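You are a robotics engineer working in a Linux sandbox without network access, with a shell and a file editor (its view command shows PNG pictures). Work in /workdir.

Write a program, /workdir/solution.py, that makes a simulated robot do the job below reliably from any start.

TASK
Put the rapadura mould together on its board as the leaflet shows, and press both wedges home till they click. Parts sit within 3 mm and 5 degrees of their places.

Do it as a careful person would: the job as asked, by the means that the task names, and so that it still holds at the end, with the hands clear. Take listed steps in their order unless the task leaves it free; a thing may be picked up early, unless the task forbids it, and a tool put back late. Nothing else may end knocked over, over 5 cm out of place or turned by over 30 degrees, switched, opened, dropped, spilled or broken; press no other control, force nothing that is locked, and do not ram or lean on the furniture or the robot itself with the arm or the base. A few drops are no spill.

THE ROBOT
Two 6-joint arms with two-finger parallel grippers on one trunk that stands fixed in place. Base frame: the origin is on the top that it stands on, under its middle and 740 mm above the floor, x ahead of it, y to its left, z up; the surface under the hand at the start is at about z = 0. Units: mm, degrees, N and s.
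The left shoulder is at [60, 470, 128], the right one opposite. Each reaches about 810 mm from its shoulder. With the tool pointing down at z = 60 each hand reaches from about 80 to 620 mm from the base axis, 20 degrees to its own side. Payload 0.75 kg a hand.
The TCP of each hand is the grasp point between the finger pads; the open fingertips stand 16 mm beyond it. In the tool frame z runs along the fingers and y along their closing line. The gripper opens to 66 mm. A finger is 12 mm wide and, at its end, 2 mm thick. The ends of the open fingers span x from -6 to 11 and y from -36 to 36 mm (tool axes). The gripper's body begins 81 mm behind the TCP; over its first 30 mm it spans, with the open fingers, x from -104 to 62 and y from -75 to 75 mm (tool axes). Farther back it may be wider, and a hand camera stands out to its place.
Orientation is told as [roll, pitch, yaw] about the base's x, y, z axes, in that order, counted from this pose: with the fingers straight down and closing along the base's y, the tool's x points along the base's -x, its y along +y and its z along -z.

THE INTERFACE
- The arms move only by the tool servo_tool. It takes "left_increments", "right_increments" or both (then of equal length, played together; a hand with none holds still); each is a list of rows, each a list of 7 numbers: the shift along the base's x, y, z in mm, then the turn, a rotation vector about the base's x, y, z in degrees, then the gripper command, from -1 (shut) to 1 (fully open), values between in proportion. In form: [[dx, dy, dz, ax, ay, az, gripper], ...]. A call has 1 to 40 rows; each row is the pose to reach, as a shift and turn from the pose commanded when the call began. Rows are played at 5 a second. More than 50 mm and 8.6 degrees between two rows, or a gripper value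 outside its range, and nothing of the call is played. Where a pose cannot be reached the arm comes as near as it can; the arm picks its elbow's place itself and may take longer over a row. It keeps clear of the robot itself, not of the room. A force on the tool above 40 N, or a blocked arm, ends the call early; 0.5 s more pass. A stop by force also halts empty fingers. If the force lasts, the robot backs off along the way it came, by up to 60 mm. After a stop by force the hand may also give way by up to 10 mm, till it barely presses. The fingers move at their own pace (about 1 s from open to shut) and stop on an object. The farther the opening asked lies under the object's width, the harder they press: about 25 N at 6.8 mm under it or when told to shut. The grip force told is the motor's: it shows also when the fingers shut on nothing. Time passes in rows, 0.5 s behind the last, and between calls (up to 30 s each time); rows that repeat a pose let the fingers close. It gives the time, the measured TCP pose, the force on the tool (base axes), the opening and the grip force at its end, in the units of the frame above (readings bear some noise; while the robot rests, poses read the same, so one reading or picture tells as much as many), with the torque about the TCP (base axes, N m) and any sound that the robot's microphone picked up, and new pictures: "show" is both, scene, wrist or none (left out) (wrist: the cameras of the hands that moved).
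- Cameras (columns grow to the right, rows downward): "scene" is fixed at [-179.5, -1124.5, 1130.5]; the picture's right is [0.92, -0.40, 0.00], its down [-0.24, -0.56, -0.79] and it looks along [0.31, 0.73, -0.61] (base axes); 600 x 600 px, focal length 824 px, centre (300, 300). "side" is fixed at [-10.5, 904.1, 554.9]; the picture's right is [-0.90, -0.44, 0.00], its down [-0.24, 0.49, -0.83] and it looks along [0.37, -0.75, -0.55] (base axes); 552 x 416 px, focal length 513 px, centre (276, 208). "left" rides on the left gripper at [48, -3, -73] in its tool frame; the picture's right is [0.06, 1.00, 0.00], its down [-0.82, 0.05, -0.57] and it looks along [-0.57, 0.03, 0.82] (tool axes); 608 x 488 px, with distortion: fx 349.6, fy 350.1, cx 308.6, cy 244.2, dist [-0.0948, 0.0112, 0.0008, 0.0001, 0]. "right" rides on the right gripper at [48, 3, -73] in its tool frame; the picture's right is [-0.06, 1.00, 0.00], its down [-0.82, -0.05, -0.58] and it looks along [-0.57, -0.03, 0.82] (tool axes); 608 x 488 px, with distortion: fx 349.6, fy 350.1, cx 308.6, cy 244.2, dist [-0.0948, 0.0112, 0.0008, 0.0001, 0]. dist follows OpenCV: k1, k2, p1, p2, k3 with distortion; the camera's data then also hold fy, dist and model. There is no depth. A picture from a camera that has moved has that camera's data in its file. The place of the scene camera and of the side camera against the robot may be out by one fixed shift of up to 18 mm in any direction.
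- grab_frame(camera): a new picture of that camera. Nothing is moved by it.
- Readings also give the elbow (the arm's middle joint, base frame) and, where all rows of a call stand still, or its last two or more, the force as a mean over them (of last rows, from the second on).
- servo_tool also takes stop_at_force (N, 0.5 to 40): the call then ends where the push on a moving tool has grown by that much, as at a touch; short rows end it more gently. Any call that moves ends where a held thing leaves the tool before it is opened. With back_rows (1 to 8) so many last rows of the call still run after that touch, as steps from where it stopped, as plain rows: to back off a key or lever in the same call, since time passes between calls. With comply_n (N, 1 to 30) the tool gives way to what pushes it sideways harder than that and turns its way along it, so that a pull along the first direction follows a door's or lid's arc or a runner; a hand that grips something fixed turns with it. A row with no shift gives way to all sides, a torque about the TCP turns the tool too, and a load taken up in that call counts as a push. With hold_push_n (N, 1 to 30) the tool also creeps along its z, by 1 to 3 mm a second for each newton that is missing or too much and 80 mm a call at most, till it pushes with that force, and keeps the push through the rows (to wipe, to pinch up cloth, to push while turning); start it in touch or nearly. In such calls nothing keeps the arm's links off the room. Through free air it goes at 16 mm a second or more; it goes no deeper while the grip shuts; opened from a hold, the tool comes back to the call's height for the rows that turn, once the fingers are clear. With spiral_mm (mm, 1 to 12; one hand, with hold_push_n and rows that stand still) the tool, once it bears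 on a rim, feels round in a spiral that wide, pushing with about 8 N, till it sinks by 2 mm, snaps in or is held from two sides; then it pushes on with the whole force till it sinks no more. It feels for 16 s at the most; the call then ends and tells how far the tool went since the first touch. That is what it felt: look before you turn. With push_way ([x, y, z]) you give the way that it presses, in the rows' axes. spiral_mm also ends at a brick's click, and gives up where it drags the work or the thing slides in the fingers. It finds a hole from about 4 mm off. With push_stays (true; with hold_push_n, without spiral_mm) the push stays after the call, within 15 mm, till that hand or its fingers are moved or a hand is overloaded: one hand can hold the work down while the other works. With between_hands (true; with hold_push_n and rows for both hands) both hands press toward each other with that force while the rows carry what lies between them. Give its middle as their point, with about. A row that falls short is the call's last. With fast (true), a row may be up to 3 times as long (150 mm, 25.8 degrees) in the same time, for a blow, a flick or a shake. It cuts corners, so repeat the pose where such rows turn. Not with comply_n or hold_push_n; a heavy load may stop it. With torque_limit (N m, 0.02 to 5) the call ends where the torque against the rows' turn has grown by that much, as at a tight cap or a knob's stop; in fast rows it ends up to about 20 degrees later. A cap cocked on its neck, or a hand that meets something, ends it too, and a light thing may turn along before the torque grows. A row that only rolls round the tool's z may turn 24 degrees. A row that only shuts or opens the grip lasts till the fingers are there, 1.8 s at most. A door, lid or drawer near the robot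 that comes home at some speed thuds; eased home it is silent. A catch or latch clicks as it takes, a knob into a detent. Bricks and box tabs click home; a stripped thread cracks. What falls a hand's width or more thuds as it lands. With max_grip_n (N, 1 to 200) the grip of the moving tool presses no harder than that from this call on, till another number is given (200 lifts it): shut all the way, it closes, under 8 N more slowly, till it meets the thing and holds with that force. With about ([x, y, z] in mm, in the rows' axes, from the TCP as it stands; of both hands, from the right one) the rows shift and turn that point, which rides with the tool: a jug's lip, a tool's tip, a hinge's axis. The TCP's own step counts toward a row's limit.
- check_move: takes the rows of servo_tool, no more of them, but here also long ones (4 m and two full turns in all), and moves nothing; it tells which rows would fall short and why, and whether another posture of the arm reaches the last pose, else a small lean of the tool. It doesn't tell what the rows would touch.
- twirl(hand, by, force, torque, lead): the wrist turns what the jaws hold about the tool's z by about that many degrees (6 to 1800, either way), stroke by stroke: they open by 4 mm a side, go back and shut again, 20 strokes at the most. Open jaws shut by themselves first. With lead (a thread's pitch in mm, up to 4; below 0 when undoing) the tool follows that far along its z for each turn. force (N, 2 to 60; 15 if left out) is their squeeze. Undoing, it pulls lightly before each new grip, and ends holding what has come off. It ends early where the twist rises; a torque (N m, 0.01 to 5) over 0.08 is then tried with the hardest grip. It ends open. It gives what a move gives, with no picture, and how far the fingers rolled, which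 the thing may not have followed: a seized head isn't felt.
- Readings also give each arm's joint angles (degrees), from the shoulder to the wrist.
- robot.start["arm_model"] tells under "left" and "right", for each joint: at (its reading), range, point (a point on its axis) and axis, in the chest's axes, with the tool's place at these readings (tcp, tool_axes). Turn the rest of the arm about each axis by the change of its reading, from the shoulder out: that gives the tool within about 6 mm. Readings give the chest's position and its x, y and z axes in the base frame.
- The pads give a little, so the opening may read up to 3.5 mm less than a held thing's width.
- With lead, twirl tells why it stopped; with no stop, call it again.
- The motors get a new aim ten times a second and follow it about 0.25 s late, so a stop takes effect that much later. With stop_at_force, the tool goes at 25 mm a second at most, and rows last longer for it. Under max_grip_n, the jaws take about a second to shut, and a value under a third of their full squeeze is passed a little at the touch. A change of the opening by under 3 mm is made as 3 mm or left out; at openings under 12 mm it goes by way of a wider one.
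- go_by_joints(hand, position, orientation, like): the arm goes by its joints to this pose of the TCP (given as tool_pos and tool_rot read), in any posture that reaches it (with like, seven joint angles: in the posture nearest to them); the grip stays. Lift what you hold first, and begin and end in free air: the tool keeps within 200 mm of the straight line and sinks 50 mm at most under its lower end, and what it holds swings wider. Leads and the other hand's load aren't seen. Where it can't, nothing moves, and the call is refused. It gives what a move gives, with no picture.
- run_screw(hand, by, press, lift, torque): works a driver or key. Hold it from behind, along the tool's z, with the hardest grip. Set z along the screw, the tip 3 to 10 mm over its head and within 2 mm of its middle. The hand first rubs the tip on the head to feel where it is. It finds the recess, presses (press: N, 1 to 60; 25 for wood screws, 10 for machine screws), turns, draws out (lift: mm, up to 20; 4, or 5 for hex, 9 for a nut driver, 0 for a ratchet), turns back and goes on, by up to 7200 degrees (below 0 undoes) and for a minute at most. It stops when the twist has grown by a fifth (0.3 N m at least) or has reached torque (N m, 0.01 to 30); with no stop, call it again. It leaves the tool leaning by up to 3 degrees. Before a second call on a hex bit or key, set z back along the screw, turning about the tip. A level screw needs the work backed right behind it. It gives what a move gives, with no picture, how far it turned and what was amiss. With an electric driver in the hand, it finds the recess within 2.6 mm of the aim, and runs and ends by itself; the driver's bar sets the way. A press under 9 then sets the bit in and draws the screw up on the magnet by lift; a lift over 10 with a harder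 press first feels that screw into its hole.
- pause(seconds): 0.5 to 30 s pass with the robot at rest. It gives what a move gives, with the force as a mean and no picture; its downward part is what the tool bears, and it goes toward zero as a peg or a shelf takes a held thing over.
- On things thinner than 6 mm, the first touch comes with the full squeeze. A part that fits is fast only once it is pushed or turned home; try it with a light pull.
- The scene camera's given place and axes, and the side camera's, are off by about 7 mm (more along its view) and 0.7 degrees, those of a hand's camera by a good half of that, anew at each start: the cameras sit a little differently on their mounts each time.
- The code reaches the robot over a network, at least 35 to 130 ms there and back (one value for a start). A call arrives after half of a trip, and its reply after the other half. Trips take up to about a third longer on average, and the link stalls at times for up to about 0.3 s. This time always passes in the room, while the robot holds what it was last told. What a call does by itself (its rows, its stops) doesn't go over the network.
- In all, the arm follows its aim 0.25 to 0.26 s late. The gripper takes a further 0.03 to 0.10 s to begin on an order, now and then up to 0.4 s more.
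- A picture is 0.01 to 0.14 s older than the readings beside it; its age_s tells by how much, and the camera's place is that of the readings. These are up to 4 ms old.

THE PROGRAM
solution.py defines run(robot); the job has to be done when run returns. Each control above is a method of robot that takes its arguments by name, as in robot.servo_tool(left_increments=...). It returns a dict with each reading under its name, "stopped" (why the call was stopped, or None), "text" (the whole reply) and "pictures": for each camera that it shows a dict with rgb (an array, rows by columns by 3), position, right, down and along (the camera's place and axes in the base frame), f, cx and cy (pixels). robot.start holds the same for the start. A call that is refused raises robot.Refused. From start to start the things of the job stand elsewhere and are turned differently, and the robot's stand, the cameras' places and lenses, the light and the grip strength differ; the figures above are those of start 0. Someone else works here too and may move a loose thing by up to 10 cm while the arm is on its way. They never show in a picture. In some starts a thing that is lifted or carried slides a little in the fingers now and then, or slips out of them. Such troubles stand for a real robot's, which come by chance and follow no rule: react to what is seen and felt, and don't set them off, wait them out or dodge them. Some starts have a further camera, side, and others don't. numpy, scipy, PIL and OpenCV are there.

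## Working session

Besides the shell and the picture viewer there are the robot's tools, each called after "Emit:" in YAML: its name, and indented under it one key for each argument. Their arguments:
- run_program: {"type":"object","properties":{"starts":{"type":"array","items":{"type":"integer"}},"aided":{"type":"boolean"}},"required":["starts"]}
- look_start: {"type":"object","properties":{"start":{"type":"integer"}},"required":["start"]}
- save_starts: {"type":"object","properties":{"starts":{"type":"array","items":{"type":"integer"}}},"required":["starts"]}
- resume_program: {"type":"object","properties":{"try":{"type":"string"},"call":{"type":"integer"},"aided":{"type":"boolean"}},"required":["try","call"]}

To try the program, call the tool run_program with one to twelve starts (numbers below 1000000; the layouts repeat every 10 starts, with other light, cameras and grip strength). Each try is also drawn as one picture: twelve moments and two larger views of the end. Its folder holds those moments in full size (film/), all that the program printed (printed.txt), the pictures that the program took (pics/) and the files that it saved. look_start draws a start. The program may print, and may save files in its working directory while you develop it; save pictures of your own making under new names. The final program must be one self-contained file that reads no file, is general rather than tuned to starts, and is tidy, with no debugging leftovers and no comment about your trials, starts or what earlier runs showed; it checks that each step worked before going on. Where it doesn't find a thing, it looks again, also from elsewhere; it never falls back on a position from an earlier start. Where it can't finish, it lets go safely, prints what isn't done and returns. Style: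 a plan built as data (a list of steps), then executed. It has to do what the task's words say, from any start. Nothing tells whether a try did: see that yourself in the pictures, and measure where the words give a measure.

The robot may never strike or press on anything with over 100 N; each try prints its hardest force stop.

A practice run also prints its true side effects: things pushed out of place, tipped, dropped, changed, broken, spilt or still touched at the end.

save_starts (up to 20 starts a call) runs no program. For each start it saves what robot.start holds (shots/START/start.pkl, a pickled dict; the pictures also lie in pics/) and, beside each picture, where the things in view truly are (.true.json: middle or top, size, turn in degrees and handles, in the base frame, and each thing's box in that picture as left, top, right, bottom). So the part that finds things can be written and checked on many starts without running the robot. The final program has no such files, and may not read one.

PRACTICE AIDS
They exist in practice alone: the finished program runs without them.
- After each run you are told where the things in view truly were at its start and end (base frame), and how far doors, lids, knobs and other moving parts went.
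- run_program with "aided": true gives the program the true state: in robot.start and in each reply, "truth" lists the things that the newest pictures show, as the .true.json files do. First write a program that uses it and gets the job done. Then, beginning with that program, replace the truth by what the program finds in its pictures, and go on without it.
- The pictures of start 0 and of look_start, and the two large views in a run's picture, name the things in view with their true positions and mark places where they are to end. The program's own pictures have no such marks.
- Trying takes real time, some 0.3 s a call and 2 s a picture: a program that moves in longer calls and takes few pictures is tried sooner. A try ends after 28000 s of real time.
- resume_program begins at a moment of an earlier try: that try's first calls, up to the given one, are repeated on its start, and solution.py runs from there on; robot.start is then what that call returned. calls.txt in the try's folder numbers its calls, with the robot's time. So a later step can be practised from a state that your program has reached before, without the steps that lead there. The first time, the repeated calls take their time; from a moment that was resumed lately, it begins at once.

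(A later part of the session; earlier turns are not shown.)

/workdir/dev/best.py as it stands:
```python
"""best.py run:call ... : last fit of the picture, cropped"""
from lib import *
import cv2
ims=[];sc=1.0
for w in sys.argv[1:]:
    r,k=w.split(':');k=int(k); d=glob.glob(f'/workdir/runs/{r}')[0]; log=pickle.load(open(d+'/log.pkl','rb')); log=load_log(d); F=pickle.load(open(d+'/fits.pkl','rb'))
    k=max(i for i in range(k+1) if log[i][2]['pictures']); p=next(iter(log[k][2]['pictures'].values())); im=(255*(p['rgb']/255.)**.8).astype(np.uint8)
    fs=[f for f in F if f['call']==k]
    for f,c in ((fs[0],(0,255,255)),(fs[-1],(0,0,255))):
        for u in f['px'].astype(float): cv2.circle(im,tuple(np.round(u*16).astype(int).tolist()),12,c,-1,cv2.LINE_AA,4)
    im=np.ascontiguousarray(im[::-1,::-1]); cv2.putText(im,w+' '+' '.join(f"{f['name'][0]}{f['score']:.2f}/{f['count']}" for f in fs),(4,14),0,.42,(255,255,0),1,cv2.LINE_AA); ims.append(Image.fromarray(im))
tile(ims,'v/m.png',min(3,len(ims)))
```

Emit:
run_program:
  starts: [20,30,31,38,41,43,60,61,62,63,64,65]
  aided: true

```text
start 20: the program ran to its end; ended at 430 s after 290 calls; force stops 0; side effects: none; picture: runs/018_start20/film.png
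truly, at the start (base frame, mm): long slat middle [391.0, 372.0, 21.0], turned -13.0 degrees; long slat middle [352.0, 455.0, 21.0], turned -6.0 degrees; long slat middle [444.0, 538.0, 21.0], turned 13.0 degrees; cross slat middle [191.0, -52.0, 18.0], turned -72.0 degrees; cross slat middle [281.0, -154.0, 18.0], turned -94.0 degrees; cross slat middle [357.0, -166.0, 18.0], turned -92.0 degrees; cross slat middle [409.0, -197.0, 18.0], turned -102.0 degrees; wedge middle [493.0, -91.0, 37.0], turned -86.0 degrees; wedge middle [497.0, -145.0, 37.0], turned -86.0 degrees; wedge holder middle [495.0, -112.0, 11.0], turned -86.0 degrees; leaflet middle [687.0, 148.0, 133.0], turned -86.0 degrees
truly, at the end (base frame, mm): long slat middle [436.0, 150.0, 46.0], turned -90.0 degrees; long slat middle [370.0, 150.0, 46.0], turned -90.0 degrees; long slat middle [304.0, 150.0, 46.0], turned -90.0 degrees; cross slat middle [370.0, 255.0, 48.0], turned 0.0 degrees; cross slat middle [371.0, 185.0, 48.0], turned 180.0 degrees; cross slat middle [371.0, 115.0, 48.0], turned 0.0 degrees; cross slat middle [371.0, 46.0, 48.0], turned 180.0 degrees; wedge middle [337.0, 27.0, 61.0], turned -90.0 degrees; wedge middle [403.0, 27.0, 61.0], turned -91.0 degrees; wedge holder middle [495.0, -112.0, 11.0], turned -85.0 degrees
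289 clear the hands
290 The mould is together, and both wedges have clicked.

start 30: the program ran to its end; ended at 663 s after 440 calls; force stops 0; side effects: none; picture: runs/018_start30/film.png
truly, at the start (base frame, mm): long slat middle [391.0, 372.0, 21.0], turned -13.0 degrees; long slat middle [352.0, 455.0, 21.0], turned -6.0 degrees; long slat middle [444.0, 538.0, 21.0], turned 13.0 degrees; cross slat middle [191.0, -52.0, 18.0], turned -72.0 degrees; cross slat middle [281.0, -154.0, 18.0], turned -94.0 degrees; cross slat middle [357.0, -166.0, 18.0], turned -92.0 degrees; cross slat middle [409.0, -197.0, 18.0], turned -102.0 degrees; wedge middle [493.0, -91.0, 37.0], turned -86.0 degrees; wedge middle [497.0, -145.0, 37.0], turned -86.0 degrees; wedge holder middle [495.0, -112.0, 11.0], turned -86.0 degrees; leaflet middle [687.0, 148.0, 133.0], turned -86.0 degrees
truly, at the end (base frame, mm): long slat middle [436.0, 151.0, 46.0], turned -90.0 degrees; long slat middle [370.0, 151.0, 46.0], turned -90.0 degrees; long slat middle [304.0, 151.0, 46.0], turned -90.0 degrees; cross slat middle [371.0, 46.0, 48.0], turned 0.0 degrees; cross slat middle [369.0, 186.0, 48.0], turned -180.0 degrees; cross slat middle [370.0, 116.0, 48.0], turned 0.0 degrees; cross slat middle [369.0, 255.0, 48.0], turned 180.0 degrees; wedge middle [337.0, 27.0, 61.0], turned -90.0 degrees; wedge middle [403.0, 27.0, 61.0], turned -90.0 degrees; wedge holder middle [495.0, -113.0, 11.0], turned -86.0 degrees
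439 clear the hands
440 The mould is together, and both wedges have clicked.

start 31: the program ran to its end; ended at 521 s after 358 calls; force stops 0; side effects: none; picture: runs/018_start31/film.png
truly, at the start (base frame, mm): long slat middle [348.0, 397.0, 21.0], turned 1.0 degrees; long slat middle [351.0, 469.0, 21.0], turned 1.0 degrees; long slat middle [453.0, 532.0, 21.0], turned -6.0 degrees; cross slat middle [172.0, -160.0, 18.0], turned -122.0 degrees; cross slat middle [311.0, -138.0, 18.0], turned -108.0 degrees; cross slat middle [403.0, -197.0, 18.0], turned -91.0 degrees; cross slat middle [434.0, -160.0, 18.0], turned -90.0 degrees; wedge middle [502.0, -146.0, 37.0], turned -61.0 degrees; wedge middle [528.0, -194.0, 37.0], turned -61.0 degrees; wedge holder middle [512.0, -165.0, 11.0], turned -61.0 degrees; leaflet middle [665.0, 135.0, 133.0], turned -87.0 degrees
truly, at the end (base frame, mm): long slat middle [370.0, 150.0, 46.0], turned 90.0 degrees; long slat middle [304.0, 151.0, 46.0], turned -90.0 degrees; long slat middle [436.0, 150.0, 46.0], turned -90.0 degrees; cross slat middle [370.0, 185.0, 48.0], turned 180.0 degrees; cross slat middle [371.0, 115.0, 48.0], turned 180.0 degrees; cross slat middle [371.0, 45.0, 48.0], turned 0.0 degrees; cross slat middle [369.0, 255.0, 48.0], turned 0.0 degrees; wedge middle [403.0, 27.0, 61.0], turned -90.0 degrees; wedge middle [337.0, 27.0, 61.0], turned -90.0 degrees; wedge holder middle [512.0, -165.0, 11.0], turned -61.0 degrees
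357 clear the hands
358 The mould is together, and both wedges have clicked.

start 38: the program ran to its end; ended at 326 s after 238 calls; force stops 0; side effects: none; picture: runs/018_start38/film.png
truly, at the start (base frame, mm): long slat middle [311.0, 364.0, 21.0], turned 6.0 degrees; long slat middle [341.0, 437.0, 21.0], turned 0.0 degrees; long slat middle [337.0, 478.0, 21.0], turned 3.0 degrees; cross slat middle [113.0, -137.0, 18.0], turned -103.0 degrees; cross slat middle [181.0, -157.0, 18.0], turned -100.0 degrees; cross slat middle [268.0, -139.0, 18.0], turned -70.0 degrees; cross slat middle [395.0, -161.0, 18.0], turned -60.0 degrees; wedge middle [524.0, -97.0, 37.0], turned -91.0 degrees; wedge middle [523.0, -151.0, 37.0], turned -91.0 degrees; wedge holder middle [523.0, -118.0, 11.0], turned -91.0 degrees; leaflet middle [622.0, 192.0, 133.0], turned -91.0 degrees
truly, at the end (base frame, mm): long slat middle [386.0, 150.0, 46.0], turned 90.0 degrees; long slat middle [254.0, 150.0, 46.0], turned -90.0 degrees; long slat middle [320.0, 150.0, 46.0], turned -90.0 degrees; cross slat middle [113.0, -137.0, 18.0], turned -103.0 degrees; cross slat middle [320.0, 115.0, 48.0], turned -180.0 degrees; cross slat middle [321.0, 184.0, 48.0], turned 0.0 degrees; cross slat middle [321.0, 45.0, 48.0], turned 0.0 degrees; wedge middle [524.0, -97.0, 37.0], turned -91.0 degrees; wedge middle [523.0, -151.0, 37.0], turned -91.0 degrees; wedge holder middle [523.0, -118.0, 11.0], turned -91.0 degrees; leaflet middle [622.0, 192.0, 133.0], turned -91.0 degrees; rapadura block middle [658.0, -385.0, 51.0], turned -82.0 degrees
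238 letting go: the left arm cannot reach [246.  70. 115.]
238 Not done: lay cross slat 3 into its notches; lay cross slat 4 into its notches; press wedge 1 home; press wedge 2 home; clear the hands

start 41: the program ran to its end; ended at 535 s after 354 calls; force stops 0; side effects: none; picture: runs/018_start41/film.png
truly, at the start (base frame, mm): long slat middle [348.0, 397.0, 21.0], turned 1.0 degrees; long slat middle [351.0, 469.0, 21.0], turned 1.0 degrees; long slat middle [453.0, 532.0, 21.0], turned -6.0 degrees; cross slat middle [172.0, -160.0, 18.0], turned -122.0 degrees; cross slat middle [311.0, -138.0, 18.0], turned -108.0 degrees; cross slat middle [403.0, -197.0, 18.0], turned -91.0 degrees; cross slat middle [434.0, -160.0, 18.0], turned -90.0 degrees; wedge middle [502.0, -146.0, 37.0], turned -61.0 degrees; wedge middle [528.0, -194.0, 37.0], turned -61.0 degrees; wedge holder middle [512.0, -165.0, 11.0], turned -61.0 degrees; leaflet middle [665.0, 135.0, 133.0], turned -87.0 degrees
truly, at the end (base frame, mm): long slat middle [370.0, 150.0, 46.0], turned 90.0 degrees; long slat middle [304.0, 150.0, 46.0], turned -90.0 degrees; long slat middle [436.0, 150.0, 46.0], turned -90.0 degrees; cross slat middle [370.0, 185.0, 48.0], turned -180.0 degrees; cross slat middle [370.0, 115.0, 48.0], turned 180.0 degrees; cross slat middle [371.0, 46.0, 48.0], turned 0.0 degrees; cross slat middle [369.0, 255.0, 48.0], turned 0.0 degrees; wedge middle [403.0, 27.0, 61.0], turned -90.0 degrees; wedge middle [337.0, 27.0, 61.0], turned -90.0 degrees; wedge holder middle [512.0, -165.0, 11.0], turned -61.0 degrees
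353 clear the hands
354 The mould is together, and both wedges have clicked.

start 43: the program ran to its end; ended at 640 s after 434 calls; force stops 1, the hardest at 41 N; side effects: none; picture: runs/018_start43/film.png
truly, at the start (base frame, mm): long slat middle [328.0, 348.0, 21.0], turned -1.0 degrees; long slat middle [459.0, 423.0, 21.0], turned 8.0 degrees; long slat middle [437.0, 539.0, 21.0], turned 10.0 degrees; cross slat middle [211.0, -189.0, 18.0], turned -114.0 degrees; cross slat middle [337.0, -159.0, 18.0], turned -80.0 degrees; cross slat middle [409.0, -191.0, 18.0], turned -91.0 degrees; cross slat middle [461.0, -138.0, 18.0], turned -87.0 degrees; wedge middle [520.0, -37.0, 37.0], turned -99.0 degrees; wedge middle [512.0, -90.0, 37.0], turned -99.0 degrees; wedge holder middle [517.0, -58.0, 11.0], turned -99.0 degrees; leaflet middle [694.0, 76.0, 133.0], turned -95.0 degrees
truly, at the end (base frame, mm): long slat middle [304.0, 151.0, 46.0], turned 90.0 degrees; long slat middle [436.0, 151.0, 46.0], turned -90.0 degrees; long slat middle [370.0, 151.0, 46.0], turned -90.0 degrees; cross slat middle [370.0, 115.0, 48.0], turned 180.0 degrees; cross slat middle [371.0, 185.0, 48.0], turned 0.0 degrees; cross slat middle [370.0, 255.0, 48.0], turned 180.0 degrees; cross slat middle [371.0, 46.0, 48.0], turned 0.0 degrees; wedge middle [403.0, 27.0, 61.0], turned -90.0 degrees; wedge middle [337.0, 27.0, 61.0], turned -90.0 degrees
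433 clear the hands
434 The mould is together, and both wedges have clicked.

start 60: the program ran to its end; ended at 443 s after 306 calls; force stops 0; side effects: none; picture: runs/018_start60/film.png
truly, at the start (base frame, mm): long slat middle [391.0, 372.0, 21.0], turned -13.0 degrees; long slat middle [352.0, 455.0, 21.0], turned -6.0 degrees; long slat middle [444.0, 538.0, 21.0], turned 13.0 degrees; cross slat middle [191.0, -52.0, 18.0], turned -72.0 degrees; cross slat middle [281.0, -154.0, 18.0], turned -94.0 degrees; cross slat middle [357.0, -166.0, 18.0], turned -92.0 degrees; cross slat middle [409.0, -197.0, 18.0], turned -102.0 degrees; wedge middle [493.0, -91.0, 37.0], turned -86.0 degrees; wedge middle [497.0, -145.0, 37.0], turned -86.0 degrees; wedge holder middle [495.0, -112.0, 11.0], turned -86.0 degrees; leaflet middle [687.0, 148.0, 133.0], turned -86.0 degrees
truly, at the end (base frame, mm): long slat middle [436.0, 149.0, 46.0], turned -90.0 degrees; long slat middle [370.0, 150.0, 46.0], turned -90.0 degrees; long slat middle [304.0, 150.0, 46.0], turned -90.0 degrees; cross slat middle [369.0, 254.0, 48.0], turned 0.0 degrees; cross slat middle [370.0, 184.0, 48.0], turned 180.0 degrees; cross slat middle [370.0, 114.0, 48.0], turned 0.0 degrees; cross slat middle [370.0, 45.0, 48.0], turned 180.0 degrees; wedge middle [337.0, 27.0, 61.0], turned -90.0 degrees; wedge middle [403.0, 27.0, 61.0], turned -90.0 degrees; wedge holder middle [495.0, -112.0, 11.0], turned -86.0 degrees
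305 clear the hands
306 The mould is together, and both wedges have clicked.

start 61: the program ran to its end; ended at 488 s after 313 calls; force stops 0; side effects: none; picture: runs/018_start61/film.png
truly, at the start (base frame, mm): long slat middle [348.0, 397.0, 21.0], turned 1.0 degrees; long slat middle [351.0, 469.0, 21.0], turned 1.0 degrees; long slat middle [453.0, 532.0, 21.0], turned -6.0 degrees; cross slat middle [172.0, -160.0, 18.0], turned -122.0 degrees; cross slat middle [311.0, -138.0, 18.0], turned -108.0 degrees; cross slat middle [403.0, -197.0, 18.0], turned -91.0 degrees; cross slat middle [434.0, -160.0, 18.0], turned -90.0 degrees; wedge middle [502.0, -146.0, 37.0], turned -61.0 degrees; wedge middle [528.0, -193.0, 37.0], turned -61.0 degrees; wedge holder middle [512.0, -165.0, 11.0], turned -61.0 degrees; leaflet middle [665.0, 135.0, 133.0], turned -87.0 degrees
truly, at the end (base frame, mm): long slat middle [370.0, 150.0, 46.0], turned 90.0 degrees; long slat middle [304.0, 150.0, 46.0], turned -90.0 degrees; long slat middle [436.0, 150.0, 46.0], turned -90.0 degrees; cross slat middle [370.0, 185.0, 48.0], turned -180.0 degrees; cross slat middle [371.0, 115.0, 48.0], turned -180.0 degrees; cross slat middle [370.0, 46.0, 48.0], turned 0.0 degrees; cross slat middle [370.0, 255.0, 48.0], turned 0.0 degrees; wedge middle [403.0, 27.0, 61.0], turned -90.0 degrees; wedge middle [337.0, 27.0, 61.0], turned -90.0 degrees; wedge holder middle [512.0, -165.0, 11.0], turned -61.0 degrees
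312 clear the hands
313 The mould is together, and both wedges have clicked.

start 62: the program ran to its end; ended at 462 s after 303 calls; force stops 0; side effects: none; picture: runs/018_start62/film.png
truly, at the start (base frame, mm): long slat middle [341.0, 362.0, 21.0], turned 3.0 degrees; long slat middle [455.0, 434.0, 21.0], turned -13.0 degrees; long slat middle [402.0, 539.0, 21.0], turned -9.0 degrees; cross slat middle [165.0, -191.0, 18.0], turned -91.0 degrees; cross slat middle [253.0, -165.0, 18.0], turned -103.0 degrees; cross slat middle [316.0, -138.0, 18.0], turned -87.0 degrees; cross slat middle [429.0, -132.0, 18.0], turned -81.0 degrees; wedge middle [507.0, -131.0, 37.0], turned -94.0 degrees; wedge middle [503.0, -185.0, 37.0], turned -94.0 degrees; wedge holder middle [505.0, -153.0, 11.0], turned -94.0 degrees; leaflet middle [620.0, 141.0, 133.0], turned -93.0 degrees
truly, at the end (base frame, mm): long slat middle [254.0, 150.0, 46.0], turned 90.0 degrees; long slat middle [386.0, 150.0, 46.0], turned -90.0 degrees; long slat middle [320.0, 150.0, 46.0], turned -90.0 degrees; cross slat middle [320.0, 254.0, 48.0], turned -180.0 degrees; cross slat middle [321.0, 115.0, 48.0], turned 180.0 degrees; cross slat middle [321.0, 184.0, 48.0], turned 0.0 degrees; cross slat middle [320.0, 45.0, 48.0], turned 0.0 degrees; wedge middle [353.0, 27.0, 61.0], turned -90.0 degrees; wedge middle [287.0, 27.0, 61.0], turned -90.0 degrees; wedge holder middle [505.0, -153.0, 11.0], turned -94.0 degrees; rapadura block middle [658.0, -385.0, 51.0], turned -82.0 degrees
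302 clear the hands
303 The mould is together, and both wedges have clicked.

start 63: the program ran to its end; ended at 745 s after 504 calls; force stops 0; side effects: none; picture: runs/018_start63/film.png
truly, at the start (base frame, mm): long slat middle [328.0, 348.0, 21.0], turned -1.0 degrees; long slat middle [459.0, 423.0, 21.0], turned 8.0 degrees; long slat middle [437.0, 539.0, 21.0], turned 10.0 degrees; cross slat middle [211.0, -189.0, 18.0], turned -114.0 degrees; cross slat middle [337.0, -159.0, 18.0], turned -80.0 degrees; cross slat middle [409.0, -191.0, 18.0], turned -91.0 degrees; cross slat middle [461.0, -138.0, 18.0], turned -87.0 degrees; wedge middle [520.0, -37.0, 37.0], turned -99.0 degrees; wedge middle [512.0, -90.0, 37.0], turned -99.0 degrees; wedge holder middle [517.0, -58.0, 11.0], turned -99.0 degrees; leaflet middle [694.0, 76.0, 133.0], turned -95.0 degrees
truly, at the end (base frame, mm): long slat middle [304.0, 151.0, 46.0], turned 90.0 degrees; long slat middle [436.0, 151.0, 46.0], turned -90.0 degrees; long slat middle [370.0, 151.0, 46.0], turned -90.0 degrees; cross slat middle [370.0, 115.0, 48.0], turned 180.0 degrees; cross slat middle [370.0, 185.0, 48.0], turned 0.0 degrees; cross slat middle [371.0, 256.0, 48.0], turned 180.0 degrees; cross slat middle [369.0, 46.0, 48.0], turned 0.0 degrees; wedge middle [403.0, 27.0, 61.0], turned -90.0 degrees; wedge middle [337.0, 27.0, 61.0], turned -90.0 degrees
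503 clear the hands
504 The mould is together, and both wedges have clicked.

start 64: the program ran to its end; ended at 405 s after 196 calls; force stops 0; side effects: none; picture: runs/018_start64/film.png
truly, at the start (base frame, mm): long slat middle [328.0, 357.0, 21.0], turned 5.0 degrees; long slat middle [376.0, 453.0, 21.0], turned 2.0 degrees; long slat middle [341.0, 543.0, 21.0], turned 11.0 degrees; cross slat middle [98.0, -71.0, 18.0], turned -92.0 degrees; cross slat middle [168.0, -96.0, 18.0], turned -71.0 degrees; cross slat middle [272.0, -154.0, 18.0], turned -85.0 degrees; cross slat middle [392.0, -194.0, 18.0], turned -72.0 degrees; wedge middle [471.0, -8.0, 37.0], turned -108.0 degrees; wedge middle [454.0, -59.0, 37.0], turned -108.0 degrees; wedge holder middle [465.0, -28.0, 11.0], turned -108.0 degrees; leaflet middle [638.0, 197.0, 133.0], turned -93.0 degrees
truly, at the end (base frame, mm): long slat middle [330.0, 355.0, 6.0], turned 0.0 degrees; long slat middle [376.0, 453.0, 21.0], turned 2.0 degrees; long slat middle [341.0, 543.0, 21.0], turned 11.0 degrees; cross slat middle [98.0, -71.0, 18.0], turned -92.0 degrees; cross slat middle [168.0, -96.0, 18.0], turned -71.0 degrees; cross slat middle [272.0, -154.0, 18.0], turned -85.0 degrees; cross slat middle [392.0, -194.0, 18.0], turned -72.0 degrees; wedge middle [471.0, -8.0, 37.0], turned -108.0 degrees; wedge middle [454.0, -59.0, 37.0], turned -108.0 degrees; rapadura block middle [658.0, -385.0, 51.0], turned -82.0 degrees
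h as was asked; the commanded pose now lies on the row's line, as far along as the tool got
196 Not done: stand long slat 1 in its groove; stand long slat 2 in its groove; stand long slat 3 in its groove; lay cross slat 1 into its notches; lay cross slat 2 into its notches; lay cross slat 3 into its notches; lay cross slat 4 into its notches; press wedge 1 home; press wedge 2 home; clear the hands

start 65: the program ran to its end; ended at 639 s after 437 calls; force stops 0; side effects: none; picture: runs/018_start65/film.png
truly, at the start (base frame, mm): long slat middle [322.0, 376.0, 21.0], turned -14.0 degrees; long slat middle [395.0, 465.0, 21.0], turned -1.0 degrees; long slat middle [393.0, 523.0, 21.0], turned -2.0 degrees; cross slat middle [113.0, -142.0, 18.0], turned -90.0 degrees; cross slat middle [191.0, -143.0, 18.0], turned -83.0 degrees; cross slat middle [242.0, -133.0, 18.0], turned -88.0 degrees; cross slat middle [294.0, -141.0, 18.0], turned -80.0 degrees; wedge middle [463.0, -91.0, 37.0], turned -92.0 degrees; wedge middle [461.0, -145.0, 37.0], turned -92.0 degrees; wedge holder middle [462.0, -113.0, 11.0], turned -92.0 degrees; leaflet middle [657.0, 151.0, 133.0], turned -92.0 degrees
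truly, at the end (base frame, mm): long slat middle [386.0, 150.0, 46.0], turned -90.0 degrees; long slat middle [254.0, 150.0, 46.0], turned -90.0 degrees; long slat middle [320.0, 150.0, 46.0], turned -90.0 degrees; cross slat middle [320.0, 254.0, 48.0], turned 0.0 degrees; cross slat middle [320.0, 45.0, 48.0], turned 0.0 degrees; cross slat middle [320.0, 185.0, 48.0], turned 180.0 degrees; cross slat middle [320.0, 115.0, 48.0], turned 0.0 degrees; wedge middle [353.0, 27.0, 61.0], turned -90.0 degrees; wedge middle [287.0, 27.0, 61.0], turned -90.0 degrees; wedge holder middle [462.0, -113.0, 11.0], turned -92.0 degrees; rapadura block middle [658.0, -385.0, 51.0], turned -82.0 degrees
436 clear the hands
437 The mould is together, and both wedges have clicked.
```

```bash
cd /workdir/runs; for s in 20 30 31 41 43 60 61 62 63 65; do echo "== $s"; grep -E "TROUBLE|relay|fallen\?|!!" 018_start$s/out.txt | grep -v snap | cut -c1-170; done; echo; tail -n 32 018_start38/out.txt | cut -c1-170; echo; cut -c1-260 018_start64/out.txt | head -40
```

```text
== 20
== 30
 81    !! stopped in row 4 (left hand): the held thing left the tool; the commanded pose is now the measured one None 0.0 [446.8 538.6 106.4]
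 81 stand long slat 3 in its groove: TROUBLE the long slat has slipped out of the fingers
112      fallen? 0.61 1019 [441.9 540.   22.3] up [0.0, 0.0, 1.0]
375 press wedge 1 home: TROUBLE the wedge is not home in its seat
== 31
== 41
== 43
356    !! stopped in row 13 (right hand): the force on the tool passed its limit at 41 N (the readings are from after the stop); the commanded pose is now the measured on
359 press wedge 1 home: TROUBLE the wedge is not home in its seat
== 60
== 61
== 62
== 63
103    !! stopped in row 3 (left hand): the held thing left the tool; the commanded pose is now the measured one None 0.0 [323.8 347.2  89.4]
103 stand long slat 3 in its groove: TROUBLE the long slat has slipped out of the fingers
134      fallen? 0.77 895 [325.7 346.6  20.7] up [0.0, -0.01, 1.0]
221 lay cross slat 1 into its notches: TROUBLE the cross slat is not home in its seat
== 65
168 lay cross slat 1 into its notches: TROUBLE the cross slat does not go into its seat

175    line up 1.35 [-0.5  0.8 42.7  0.1  0.  -0.2]
178    hover 0 [ 0.2 -0.4 20.2 -0.1 -0.1 -0. ] [ 6.4 -5.9 -0.3]
180       still 0.81 slid 0.88 [-0.8 -0.   2.1  0.1  1.4 -0. ]
180    peck  0 [-0.1  0.8 10.6 -0.  -0.2  0.1] [ 1.8 -1.   2.1] 10.9
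181    down 8.0 [-0.3  1.   7.1  0.2  0.1  0.1] [-4.4  2.9  0.4]
187      in seat 0.95 171 [-0.2  0.1  0.3 -0.7 -0.  -0. ]
187 lay cross slat 3 into its notches
187   chose [ 396.4 -161.5   18. ] [ 46.6  -0.   34.1  43.5  -0.  174.7] 10.8
193    take 45 [-2.2  7.7  5.4 -0.2 -1.3 -0.1]
198    take 32 [ 3.3 -4.7 -2.5  0.6  0.2  0.2]
202    take 32 [ 0.7 -1.8 -0.4  0.   0.   0.1]
208    gripped 11.3 [-1.4 -0.2 -1. ]
212       still 0.52 slid 0.84 [-0.  -0.1  2.5 -0.5  0.1  0. ]
216    line up 0.37 [ 0.2  0.1 43.  -0.3  0.  -0.1]
217    hover 0 [-0.4 -0.3 20.6 -0.   0.   0.2] [ 0.  -1.1  2.7]
219    peck  0 [-0.5  0.1  8.5  0.1  0.2  0. ] [ 1.3 -1.1  1.5] 8.8
220    down 8.0 [-0.5 -0.3  3.3 -0.4  0.1  0.1] [-2.4  6.8  1.3]
224 lay cross slat 3 into its notches: TROUBLE the left arm cannot reach [247.  71. 115.]
224 recover
226 lay cross slat 3 into its notches: TROUBLE the left arm cannot reach [255.  51. 103.]
226 recover
228 lay cross slat 3 into its notches: TROUBLE the left arm cannot reach [255.  51. 103.]
228 recover
230 lay cross slat 3 into its notches: TROUBLE the left arm cannot reach [255.  51. 103.]
230 recover
232 lay cross slat 3 into its notches: TROUBLE the left arm cannot reach [254.  51. 103.]
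232 recover
234 lay cross slat 3 into its notches: TROUBLE the left arm cannot reach [254.  51. 103.]
236 letting go: the left arm cannot reach [254.  50. 103.]
238 letting go: the left arm cannot reach [254.  50. 103.]
238 letting go: the left arm cannot reach [246.  70. 115.]
238 Not done: lay cross slat 3 into its notches; lay cross slat 4 into its notches; press wedge 1 home; press wedge 2 home; clear the hands

  0 find the board
 13 find the wedges
 15   found wedge [((472.0), (-10.0), (37.0), -107), ((458.0), (-61.0), (37.0), -106)]
 15 find the cross slats
 19   found cross slat [((393.0), (-197.0), (18.0), 108), ((273.0), (-157.0), (18.0), 95), ((170.0), (-99.0), (18.0), 109), ((100.0), (-74.0), (18.0), 88)]
 19 stand long slat 1 in its groove
 22   found long slat [((377.0), (452.0), (21.0), 2), ((339.0), (542.0), (21.0), 11), ((327.0), (355.0), (21.0), 5)]
 22   chose [326.8 355.2  20.5] [ -3.    0.   36.2   0.   -0.  180. ] 0.7
 26    take 45 [ 3.5  1.   1.6  0.   0.1 -0. ]
 28    take 32 [ 0.8 -0.  -0.1  0.1 -0.  -0. ]
 32    gripped 11.6 [-1.   0.3  0.5]
 34    !! stopped in row 6 (left hand): the held thing left the tool; the commanded pose is now the measured one None 0.0 [325.4 355.3 134.5]
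 34 stand long slat 1 in its groove: TROUBLE the long slat has slipped out of the fingers
 34 recover
 45      in seat 0.28 348 [ 0.6 -1.4 -0.4  5.3  0.1 -0. ]
 47      in seat 0.28 167 [ 0.2 -0.7 -3.6  1.8 -0.1 -0.1]
 49      in seat 0.3 204 [ 0.4 -0.9 -5.4  1.2 -0.4 -0.1]
 52      in seat 0.33 191 [-0.1  1.1 -7.2 -4.6 -0.3  0.1]
 52 stand long slat 1 in its groove
 63      fallen? 0.89 800 [329.9 354.2   6.4] up [0.0, 1.0, 0.0]
 63      fallen? 0.76 643 [375.3 452.5  21.1] up [-0.0, -0.0, 1.0]
 65   found long slat [((330.0), (354.0), (6.0), 0), ((375.0), (453.0), (20.0), -178), ((341.0), (543.0), (21.0), 11)]
 65   relay left [329.9 354.2   6.4] [([-3.0, 14.0, 20.0], [0.0, -1.0, -0.0]), ([73.0, -0.0, 7.0], [0.0, 0.0, 1.0]), ([3.0, 0.0, 36.0], [0.0, 0.0, -1.0])]
 70      confirm 0.89 207 [ 0.3 -0.7 -0.1  0.1 -0.1 -0.3]
 70    take 45 [ 1.3  0.2  1.2  0.  -0.1  0.1]
 71    !! stopped in row 5 (left hand): the force on the tool changed by as much as was asked; the commanded pose now lies on the row's line, as far along as the tool got None 56.8 [325.4 357.9  38.6]
 71 stand long slat 1 in its groove: TROUBLE the left arm was stopped: stopped in row 5 (left hand): the force on the tool changed by as much as was asked; the commanded pose now lies on the row's line, as far along as the tool got
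 71 recover
 82      in seat 0.28 351 [ 0.3 -1.5 -1.1  7.6 -0.2  0. ]
 84      in seat 0.26 169 [ 0.6 -0.7 -4.3  2.3 -0.  -0. ]
 86      in seat 0.3 205 [-0.5 -1.3 -5.9  1.4 -0.3  0. ]
 88      in seat 0.27 191 [-0.1  1.3 -7.5 -2.4 -0.2  0. ]
 88 stand long slat 1 in its groove
 88   relay left [330.2 354.3   5.7] [([-3.0, 14.0, 20.0], [0.0, -1.0, -0.0]), ([73.0, -0.0, 7.0], [0.0, 0.0, 1.0]), ([3.0, 0.0, 36.0], [0.0, 0.0, -1.0])]
 95      confirm 0.88 205 [-0.3 -0.1 -0.8  0.1  0.  -0.1]
 95    take 45 [ 2.6 -1.   1.8 -0.3 -0.4  0.5]
 98      confirm 0.88 215 [-0.1  0.3  0.  -0.  -0.   0.1]
 98    take 32 [ 0.7 -0.2  0.8 -0.2 -0.2  0.2]
 99    !! stopped in row 2 (left hand): the force on the tool changed by as much as was asked; the commanded pose now lies on the row's line, as far along as the tool got None 56.8 [327.  355.   46.5]
 99 stand long slat 1 in its groove: TROUBLE the left arm was stopped: stopped in row 2 (left hand): the force on the tool changed by as much as was asked; the commanded pose now lies on the row's line, as far along as the tool got
```

```bash
cd /workdir/runs; awk '$1>=335 && $1<=405' 018_start30/out.txt | cut -c1-130; echo ======; awk '$1>=318 && $1<=392' 018_start43/out.txt | cut -c1-130; grep -h "push" 018_start{20,31,41,60,61,62,63,65}/out.txt -A1 | grep -A1 snap | grep push | cut -c1-100
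```

```text
335    take 45 [ 0.1  0.3 -0.6  0.3 -0.7  0.5]
338    gripped 29.1 [ 0.8 -0.4  0.6]
344       still 0.55 slid 0.8 [-1.8 -0.5 -0.5 -0.4  1.1  0. ]
344    line up 1.56 [ 1.  -0.2 42.1 -0.2  1.1  0.2]
346    line up 0.49 [ 2.1 -0.2 43.5 -0.2  0.1 -0.3]
348    push 8 [ 1.5  1.7  0.7  0.5  0.2 -0.2] [ 0.5  0.3 16.3]
349    push 12 [ 1.8  1.7  0.6  0.8 -0.2 -0.1] [-0.7 -2.1 17.3]
350    push 16 [ 2.   1.7  0.5  1.1 -0.5 -0. ] [-5.5 -8.  15.4]
351    push 20 [ 2.6  2.3 -1.3  1.5 -0.7 -0.3] [-3.8 -9.6 15.6]
352    push 24 [ 2.7  2.5 -1.7  1.6 -0.7 -0.2] [-1.1 -5.1 21.2]
353    push 28 [ 2.7  3.4 -4.3  2.1 -0.9 -0.2] [-1.  -2.1 21.7]
359      in seat 0.79 53 [ 0.2  1.2  0.1 -0.8  4.1  0.1]
363    push 8 [ 0.5  3.7  1.3  1.3 -0.1 -0.1] [ 1.8  5.5 14.8]
364    push 12 [ 0.3  3.2  1.3  1.5 -0.6  0.1] [-2.7 -4.3 13.5]
365    push 16 [ 0.5  4.3  1.5  2.1 -0.7  0.1] [-3.7 -3.5 15.8]
366    push 20 [ 0.2  5.3  1.5  2.5 -1.  -0. ] [-2.9 -3.8 18.2]
367    push 24 [ 0.3  5.5  1.5  2.7 -1.1  0.1] [-1.7  1.7 23.6]
368    push 28 [ 0.3  5.3  1.5  3.1 -1.2  0.1] [-5.5 -7.2 23. ]
369    push 32 [ 0.5  5.6  1.5  3.3 -1.4  0.1] [-5.4 -5.7 28. ]
370    push 36 [ 0.7  5.6  1.6  3.5 -1.5 -0. ] [ -8.7 -11.8  26.6]
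371    push 40 [ 0.9  5.7  1.7  3.9 -1.6  0. ] [-4.2 -5.2 36.6]
372    push 44 [ 1.2  5.7  1.6  4.1 -1.8  0.1] [-6.1 -9.2 35.9]
375      in seat 0.71 53 [ 0.2  0.9  0.3 -2.   4.7  0.3]
375 press wedge 1 home: TROUBLE the wedge is not home in its seat
375 recover
386      in seat 0.89 168 [-0.3 -0.2  0.4 -0.7  0.4 -0.1]
388      in seat 0.9 169 [-0.1  0.1  0.4 -0.4  0.4 -0.3]
390      in seat 0.92 164 [ 0.4  0.5  0.2 -0.3 -0.1 -0. ]
392      in seat 0.92 146 [-0.6  0.1  0.6 -0.7  0.  -0.1]
392 press wedge 1 home
392   chose [337.7  25.4  60.3] [  9.4   0.   57.5  23.5  -0.  178.5] 5.9
396      confirm 0.9 52 [-1.8  2.8  0.1  2.1  1.7 -0.3]
396    take 45 [-0.2  1.5  0.3  2.1 -2.2 -0.5]
401    gripped 28.9 [ 0.2  0.1 -0.1]
405       still 0.42 slid 0.76 [ 2.2  0.2 -2.9  0.1 -2.  -0. ]
======
318    gripped 28.7 [-0.1  0.   0.7]
327       still 0.63 slid 0.75 [-1.8 -0.   0.7 -0.1  1.1 -0. ]
327    line up 0.71 [ 2.  -0.5 42.8 -0.1  0.8  0.1]
329    push 8 [ 1.8  1.9 -0.6  0.4 -0.2 -0.2] [ 2.9  2.9 16. ]
330    push 12 [ 1.7  1.9 -0.7  0.8 -0.4 -0.3] [ 3.5  2.  17.5]
331    push 16 [ 1.8  2.3 -0.8  1.2 -0.5 -0.2] [ 2.4  2.4 19.5]
332    push 20 [ 1.8  2.7 -1.   1.5 -0.6 -0.1] [ -4.9 -11.2  13.9]
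333    push 24 [ 1.9  2.8 -1.   1.7 -0.7 -0.1] [-1.8 -4.6 21.1]
334    push 28 [ 1.9  3.2 -2.   2.  -0.9 -0.2] [ -5.  -11.4  20. ]
340      in seat 0.73 55 [ 0.3  1.1  0.1 -0.9  3.   0.1]
347    push 8 [-1.2  3.5  1.2  1.1 -0.1  0.2] [ 2.8  9.9 11. ]
348    push 12 [-1.2  4.6  1.3  1.7 -0.3  0.1] [-0.7  3.  14.8]
349    push 16 [-1.1  5.1  1.3  1.9 -0.5 -0.1] [-2.6  0.1 16. ]
350    push 20 [-1.1  5.1  1.2  2.3 -0.7  0. ] [-4.7 -4.4 16.1]
351    push 24 [-1.1  5.   1.2  2.5 -0.9  0.1] [-6.6 -6.7 18.2]
352    push 28 [-1.2  6.   1.3  2.8 -1.  -0. ] [-8.5 -9.9 18.6]
353    push 32 [-1.   6.3  1.3  3.  -1.2  0.2] [-4.3 -3.1 29.4]
354    push 36 [-0.7  6.6  1.3  3.3 -1.3  0.1] [-4.8 -4.7 31.1]
355    push 40 [ 0.5  7.5  1.4  3.7 -1.6 -0.1] [-7.6 -7.2 31.7]
356    !! stopped in row 13 (right hand): the force on the tool passed its limit at 41 N (the readings are from after the stop); t
356    push 44 [ 1.7  8.5  2.3  4.3 -2.   0.1] [1.2 2.5 1.5]
359      in seat 0.66 56 [ 0.7  0.8  1.2 -2.4  3.8  0.3]
359 press wedge 1 home: TROUBLE the wedge is not home in its seat
359 recover
370      in seat 0.96 164 [ 0.2 -0.3 -0.1 -0.3 -0.1 -0.1]
372      in seat 0.94 175 [-0.4 -0.3  0.2 -0.5 -0.3  0.1]
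374      in seat 0.96 170 [ 0.6  0.3  0.  -0.4 -0.2  0. ]
376      in seat 0.94 155 [-0.1 -0.2 -0.2 -0.2  0.2 -0.3]
376 press wedge 1 home
376   chose [336.8  22.9  61.4] [  9.4   0.   57.5  23.5  -0.  178.5] 4.2
383      confirm 0.89 58 [-1.1  3.1 -0.2  2.5  1.  -0.3]
383    take 45 [ 0.  -0.1 -3.4  1.  -2.3 -0.5]
389    gripped 29.0 [2.  1.2 1.8]
259    push 12 [ 0.4  2.2 -0.5  0.9 -0.2 -0.3] [-0.6 -1.5 17.8]
285    push 12 [ 0.4  1.6  0.1  1.  -0.4 -0.3] [ 0.9  0.6 17. ]
329    push 16 [-0.1  3.2 -1.   1.3 -0.2 -0.1] [ 0.   0.  20.4]
353    push 16 [ 0.9  1.9 -0.8  1.5 -0.4 -0.1] [ 3.1  1.3 20.2]
319    push 12 [-0.1  1.7 -1.2  0.8 -0.1 -0.1] [ 0.6 -0.4 18.6]
349    push 12 [ 0.4  1.2 -0.1  0.6 -0.3 -0.1] [ 3.2 -2.3 19.7]
270    push 20 [ 0.2  2.2 -0.6  1.6 -0.6 -0.1] [-2.8 -5.9 23.2]
301    push 24 [ 0.5  0.9 -0.3  1.5 -0.5 -0.1] [-11.6 -16.4  16. ]
278    push 16 [ 0.4  2.1 -0.8  1.2 -0.3  0. ] [ 0.5 -2.2 20.6]
308    push 16 [ 0.1  1.7 -0.6  1.2 -0.3 -0. ] [ 3.1  0.9 18.9]
275    push 24 [ 0.2  1.8 -1.5  1.9 -0.8  0. ] [ -7.1 -15.4  17.6]
298    push 12 [ 0.6  2.5 -1.   0.8 -0.1  0.1] [ 0.5  0.2 17.7]
499    push 12 [ 0.5  1.2 -0.7  0.8  0.1 -0.1] [-2.8 -8.2 18.1]
401    push 12 [-0.6  1.2 -0.9  0.7 -0.3  0. ] [-0.3  0.9 19. ]
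432    push 12 [ 0.5  1.2 -0.6  0.9 -0.2 -0.1] [-0.3  0.  17.4]
```

```bash
cd /workdir/runs; awk '$1>=190 && $1<=262' 018_start63/out.txt | cut -c1-130; echo ======; awk '$1>=118 && $1<=225' 018_start65/out.txt | cut -c1-130; cat ../dev/tr.py | head -20
```

```text
191    hover 0 [ 0.9 -0.5 21.5 -0.  -0.1  0.1] [-0.4  0.2 -1.4]
193       still 0.46 slid 0.84 [ 2.5  0.2 -0.8  0.  -3.3 -0.4]
193    peck  0 [ 1.5 -0.2 14.8  0.6 -2.6 -0.8] [ 3.  -2.2 15.1] 19.0
197    hover 1 [ 3.6  0.1 19.9  0.2 -0.5 -0.1] [-3.6  5.2 -1.2]
199    peck  1 [-0.7  1.  17.3  0.9  0.6 -0.7] [ 3.3 -1.  16.6] 18.4
203    hover -1 [ 1.   0.3 21.   0.  -0.3 -0. ] [-2.7  4.5 -1. ]
205    peck  -1 [ 0.7 -0.5  8.2  0.1 -0.5 -0.2] [ 1.8 -2.6  3.9] 9.0
206    down 0.0 [ 1.3  0.   1.6  0.6  0.2 -0.4] [ 2.8 -0.7 12. ]
212      in seat 0.94 166 [-0.2 -0.2  2.3 -0.2 -1.2 -0.4]
217    push 0 [ 0.8  1.  -0.2  0.2 -0.   0.1] [ 1.5 -1.7  7.1]
218    push 10 [ 0.9  0.7 -0.5 -0.5 -0.7  0.1] [-0.9  2.  22.4]
221      in seat 0.94 164 [ 0.  -0.4  2.4 -0.2 -1.1 -0.4]
221 lay cross slat 1 into its notches: TROUBLE the cross slat is not home in its seat
221 recover
232      in seat 0.8 363 [0.3 0.4 4.9 1.  0.2 1.5]
234      in seat 0.79 293 [-0.2 -0.1  0.2  0.2  0.3  0.1]
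236      in seat 0.77 300 [-0.4 -0.3  0.7  0.4  0.3  0.1]
236 stand long slat 1 in its groove
236   chose [433.6 147.5  50.4] [ 3.   0.  36.2  0.   0.   0. ] 0.4
242      confirm 0.83 192 [-0.2 -0.1  0.1 -0.6 -0.   0. ]
242    take 45 [-1.2  0.4 -1.8 -0.   0.6 -0.2]
247    gripped 11.6 [ 0.7 -0.1 -0.2]
255    line up 0.61 [-0.3 -0.1 13.7  0.3  0.2  0.1]
256    hover 0 [0.1 0.2 9.8 0.1 0.1 0.2] [ 1.2 -1.5  1.9]
258    peck  0 [ 0.3 -0.1  0.4  0.   0.2 -0.1] [ 0.2 -1.1  7.7] 0.8
======
121    take 32 [ 0.1  8.7  7.  -0.4 -0.  -0.1]
124    take 32 [ 0.5  0.7 -0.7  0.2  0.1 -0.1]
130    gripped 11.2 [ 0.8 -0.1 -0.4]
134       still 0.7 slid 0.77 [-1.9 -0.1  0.3  0.   2.5  0.2]
138    line up 0.25 [-0.1  0.1 43.6 -0.  -0.  -0. ]
139    hover 0 [-0.   0.6 22.  -0.1 -0.2 -0. ] [ 2.1 -1.2  1.4]
141    peck  0 [-0.4 -0.  17.8 -0.3 -0.4 -0.2] [ 1.5  0.6 20.2] 18.4
143    hover 1 [ 0.8  0.6 20.3  0.1 -0.1  0. ] [-6.8  5.4 -2.4]
145    peck  1 [ 1.1 -0.  17.5 -0.4 -0.5 -0.1] [ 2.   1.6 20.8] 18.3
148    hover -1 [-1.6  0.3 21.8  0.1 -0.  -0. ] [-5.   3.1 -0.6]
150    peck  -1 [-0.4 -0.5 17.5 -0.3 -0.9 -0.1] [ 1.7  0.3 21.1] 19.0
152    hover 2 [ 1.5  0.1 21.8  0.  -0.  -0.2] [ 0.  -1.  -1.6]
154    peck  2 [ 2.7 -0.6 17.5 -0.5 -0.7 -0.3] [ 2.3 -0.8 20.2] 18.7
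156    hover -2 [-1.5  0.1 22.9 -0.2 -0.1 -0.2] [ 0.2 -1.8  1.5]
158    peck  -2 [-1.5 -0.  17.5 -0.4 -0.6 -0.2] [ 0.9  1.  21.5] 18.5
160    hover 3 [ 2.7  0.3 21.4 -0.1 -0.1 -0.2] [-6.3  5.8 -0.3]
162    peck  3 [ 2.5  0.4 17.7 -0.4 -0.5 -0.3] [ 1.6 -1.2 19.8] 18.5
166    hover -3 [-3.5 -0.6 21.9  0.  -0.2 -0. ] [-5.3  3.  -0.7]
168    peck  -3 [-3.7 -0.5 17.5 -0.4 -0.6 -0.1] [ 0.   0.3 20.3] 18.4
168 lay cross slat 1 into its notches: TROUBLE the cross slat does not go into its seat
168 recover
186      in seat 0.7 334 [-0.1  0.3  0.6  0.9 -0.   0.1]
188      in seat 0.7 324 [-0.1  0.4  0.   0.6  0.1  0.2]
190      in seat 0.7 334 [-0.5  0.5 -0.2  0.6  0.1  0.1]
192      in seat 0.23 140 [ 0.2  0.1 -0.1 -2.3 -0.3 -0. ]
194      in seat 0.24 120 [-0.   0.1  0.2 -2.1 -0.1 -0.2]
196      in seat 0.25 119 [-0.2  0.2  0.  -1.5 -0.3 -0.1]
198      in seat 0.29 116 [-0.3 -0.  -0.5  1.  -0.1  0. ]
198 lay cross slat 1 into its notches
198   chose [332.  419.7  18. ] [36.   0.  33.7  0.   0.   0. ] 3.6
202    take 45 [-9.6  0.5 -0.2 -0.5 -0.2 -0.2]
204    take 32 [-0.  -0.3 -1.1  0.1 -0.2  0.1]
209    gripped 11.2 [-0.5 -0.5 -0.2]
217    line up 1.24 [-0.2  1.1 43.   0.1 -0.2 -0.2]
219    hover 0 [-0.2  0.3 20.8  0.1 -0.  -0.1] [ 5.1 -4.2  1.3]
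221    peck  0 [ 0.4  0.  10.1  0.  -0.3 -0.1] [ 1.  -1.1  3.3] 10.6
222    down 0.0 [-0.4 -0.5  0.  -0.1  0.1  0.1] [ 0.3 -1.1 11.7]
"""tr.py run from to name: truth changes"""
from lib import *
d=glob.glob(f'/workdir/runs/{sys.argv[1]}')[0]; log=pickle.load(open(d+'/log.pkl','rb')); last=set()
for k in range(max(int(sys.argv[2])-1,0),min(int(sys.argv[3])+1,len(log))):
    T={(t['name'],*map(int,t['centre']),int(t['yaw']),t['tilt']) for t in log[k][2].get('truth',[]) if len(sys.argv)<5 or sys.argv[4] in t['name']}
    if T-last and k>=int(sys.argv[2]): print(k,log[k][0][:5],sorted(T-last))
    last|=T
```

```bash
cd /workdir/dev; python3 tr.py 018_start65 100 222 slat | cut -c1-250; echo; python3 tr.py 018_start63 175 262 slat | cut -c1-250; python3 best.py 018_start65:134 018_start65:141 018_start65:217 018_start65:221
```

```text
100 servo [('long slat', 255, 150, 55, -90, 0)]
101 servo [('long slat', 255, 150, 45, -90, 0)]
103 servo [('long slat', 255, 150, 46, -90, 0)]
131 servo [('cross slat', 242, -133, 38, -88, 0)]
132 servo [('cross slat', 242, -133, 136, -88, 0)]
133 servo [('cross slat', 312, 184, 137, -180, 1)]
135 servo [('cross slat', 312, 184, 91, -180, 1)]
136 servo [('cross slat', 310, 184, 91, 180, 0)]
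139 servo [('cross slat', 309, 185, 69, -180, 0)]
140 servo [('cross slat', 309, 185, 66, 180, 0), ('long slat', 321, 149, 46, -90, 0), ('long slat', 387, 149, 45, -90, 0)]
142 servo [('cross slat', 310, 185, 68, 180, 0)]
143 servo [('cross slat', 310, 185, 68, 180, 1), ('long slat', 321, 150, 46, -90, 0), ('long slat', 387, 150, 46, -90, 0)]
144 servo [('cross slat', 311, 185, 66, 180, 0), ('long slat', 387, 150, 45, -90, 0)]
146 servo [('cross slat', 308, 185, 69, -180, 0)]
147 servo [('cross slat', 308, 185, 70, 180, 1)]
149 servo [('cross slat', 309, 185, 66, -180, 0)]
150 grab_ [('cross slat', 309, 184, 66, -180, 0)]
151 servo [('cross slat', 311, 185, 70, 180, 1)]
153 servo [('cross slat', 312, 184, 66, 180, 0)]
155 servo [('cross slat', 307, 185, 71, 180, 1)]
156 servo [('cross slat', 308, 185, 71, 180, 1)]
157 servo [('cross slat', 308, 185, 66, 180, 0)]
159 servo [('cross slat', 312, 186, 69, 180, 1)]
161 servo [('cross slat', 312, 186, 66, 180, 0), ('long slat', 255, 151, 46, -90, 0), ('long slat', 321, 151, 46, -90, 0)]
163 servo [('cross slat', 306, 185, 71, 180, 1)]
164 servo [('cross slat', 306, 185, 70, 180, 1)]
167 servo [('cross slat', 306, 185, 66, 180, 0)]
173 servo [('cross slat', 306, 186, 138, 180, 0)]
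174 servo [('cross slat', 306, 185, 138, 180, 0)]
175 servo [('cross slat', 318, 421, 139, -180, 1)]
177 servo [('cross slat', 317, 421, 18, -180, 0)]
179 servo [('cross slat', 318, 421, 18, -180, 0)]
180 servo [('cross slat', 319, 421, 18, -180, 0)]
210 servo [('cross slat', 319, 421, 37, -180, 0)]
211 servo [('cross slat', 319, 421, 137, -180, 0)]
212 servo [('cross slat', 321, 184, 137, 180, 1)]
214 servo [('cross slat', 320, 187, 91, 180, 0)]
215 servo [('cross slat', 320, 187, 91, -180, 0)]
216 servo [('cross slat', 321, 187, 91, 180, 0)]
218 servo [('cross slat', 320, 185, 70, 180, 0)]
219 servo [('cross slat', 321, 186, 69, -180, 0)]
220 servo [('cross slat', 321, 186, 58, -180, 0)]
222 servo [('cross slat', 320, 185, 48, -180, 0)]

175 servo [('cross slat', 326, -136, 144, -80, 1)]
176 servo [('cross slat', 358, 188, 127, -1, 5)]
178 servo [('cross slat', 362, 191, 84, 0, 0), ('long slat', 438, 149, 46, -90, 4)]
179 servo [('cross slat', 364, 190, 85, 0, 1), ('long slat', 305, 150, 46, 90, 2)]
180 servo [('cross slat', 365, 188, 86, 0, 1)]
181 servo [('cross slat', 366, 187, 87, 0, 1)]
183 servo [('cross slat', 367, 187, 88, 0, 1)]
184 servo [('cross slat', 368, 186, 89, 0, 1)]
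185 servo [('cross slat', 368, 186, 90, 0, 0)]
186 servo [('cross slat', 369, 186, 90, 0, 0)]
188 servo [('cross slat', 367, 187, 69, 0, 0), ('long slat', 305, 151, 46, 90, 0), ('long slat', 369, 151, 46, -90, 0), ('long slat', 434, 149, 46, -90, 6)]
189 servo [('cross slat', 367, 186, 69, 0, 0), ('long slat', 434, 149, 46, -90, 4)]
190 servo [('cross slat', 368, 185, 69, 0, 0)]
191 servo [('cross slat', 368, 185, 70, 0, 0), ('long slat', 436, 150, 46, -90, 0)]
192 servo [('cross slat', 370, 185, 62, -1, 4), ('long slat', 306, 151, 46, 90, 5), ('long slat', 369, 150, 46, -90, 1), ('long slat', 435, 150, 46, -90, 2)]
194 servo [('cross slat', 366, 186, 68, 0, 2), ('long slat', 304, 151, 46, 90, 0), ('long slat', 370, 151, 46, -90, 0), ('long slat', 432, 151, 50, -89, 8)]
195 servo [('cross slat', 367, 185, 66, 0, 2), ('long slat', 434, 151, 51, -87, 0)]
196 servo [('cross slat', 367, 185, 67, 0, 2), ('long slat', 434, 150, 51, -87, 0)]
198 servo [('cross slat', 371, 185, 65, -1, 1), ('long slat', 308, 150, 46, 90, 11), ('long slat', 375, 150, 46, -90, 13), ('long slat', 438, 149, 51, -88, 4)]
200 servo [('cross slat', 369, 185, 68, 0, 1), ('long slat', 304, 150, 46, 90, 0), ('long slat', 436, 149, 51, -88, 1)]
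202 servo [('long slat', 437, 149, 51, -88, 0)]
203 servo [('cross slat', 370, 185, 69, 0, 1), ('long slat', 437, 150, 51, -88, 0)]
204 servo [('cross slat', 369, 186, 56, 0, 1), ('long slat', 303, 151, 46, 90, 1), ('long slat', 436, 150, 51, -88, 0)]
206 servo [('cross slat', 368, 186, 50, 0, 2), ('long slat', 303, 151, 46, 90, 2), ('long slat', 369, 151, 46, -90, 2), ('long slat', 436, 150, 51, -88, 1)]
207 servo [('cross slat', 368, 186, 51, 0, 2), ('long slat', 435, 150, 51, -88, 1)]
208 servo [('cross slat', 369, 186, 51, 0, 2)]
218 servo [('cross slat', 369, 185, 50, 0, 2), ('long slat', 436, 150, 50, -88, 0)]
219 servo [('cross slat', 369, 185, 51, 0, 2)]
247 servo [('long slat', 436, 150, 51, -88, 2)]
248 servo [('cross slat', 369, 185, 64, 0, 5), ('long slat', 436, 150, 68, -89, 2)]
249 servo [('cross slat', 370, 183, 117, 1, 6), ('long slat', 437, 150, 122, -89, 2)]
250 servo [('cross slat', 368, 187, 111, 0, 5), ('long slat', 435, 153, 115, -89, 1)]
252 servo [('cross slat', 369, 185, 54, 0, 4), ('long slat', 435, 149, 57, -90, 1)]
253 servo [('cross slat', 369, 186, 55, 0, 4), ('long slat', 436, 152, 58, -90, 1)]
254 servo [('cross slat', 369, 185, 56, 0, 5), ('long slat', 436, 151, 59, -90, 1)]
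256 servo [('cross slat', 369, 185, 53, 0, 3), ('long slat', 436, 150, 55, -90, 1)]
257 servo [('cross slat', 370, 185, 48, 0, 0)]Traceback (most recent call last):
  File "/workdir/dev/best.py", line 12, in <module>
    tile(ims,'v/m.png',min(3,len(ims)))
    ~~~~^^^^^^^^^^^^^^^^^^^^^^^^^^^^^^^
  File "/workdir/dev/crop.py", line 11, in tile
    M.save(out)
    ~~~~~~^^^^^
    fp = builtins.open(filename, "w+b")
FileNotFoundError: [Errno 2] No such file or directory: 'v/m.png'
```

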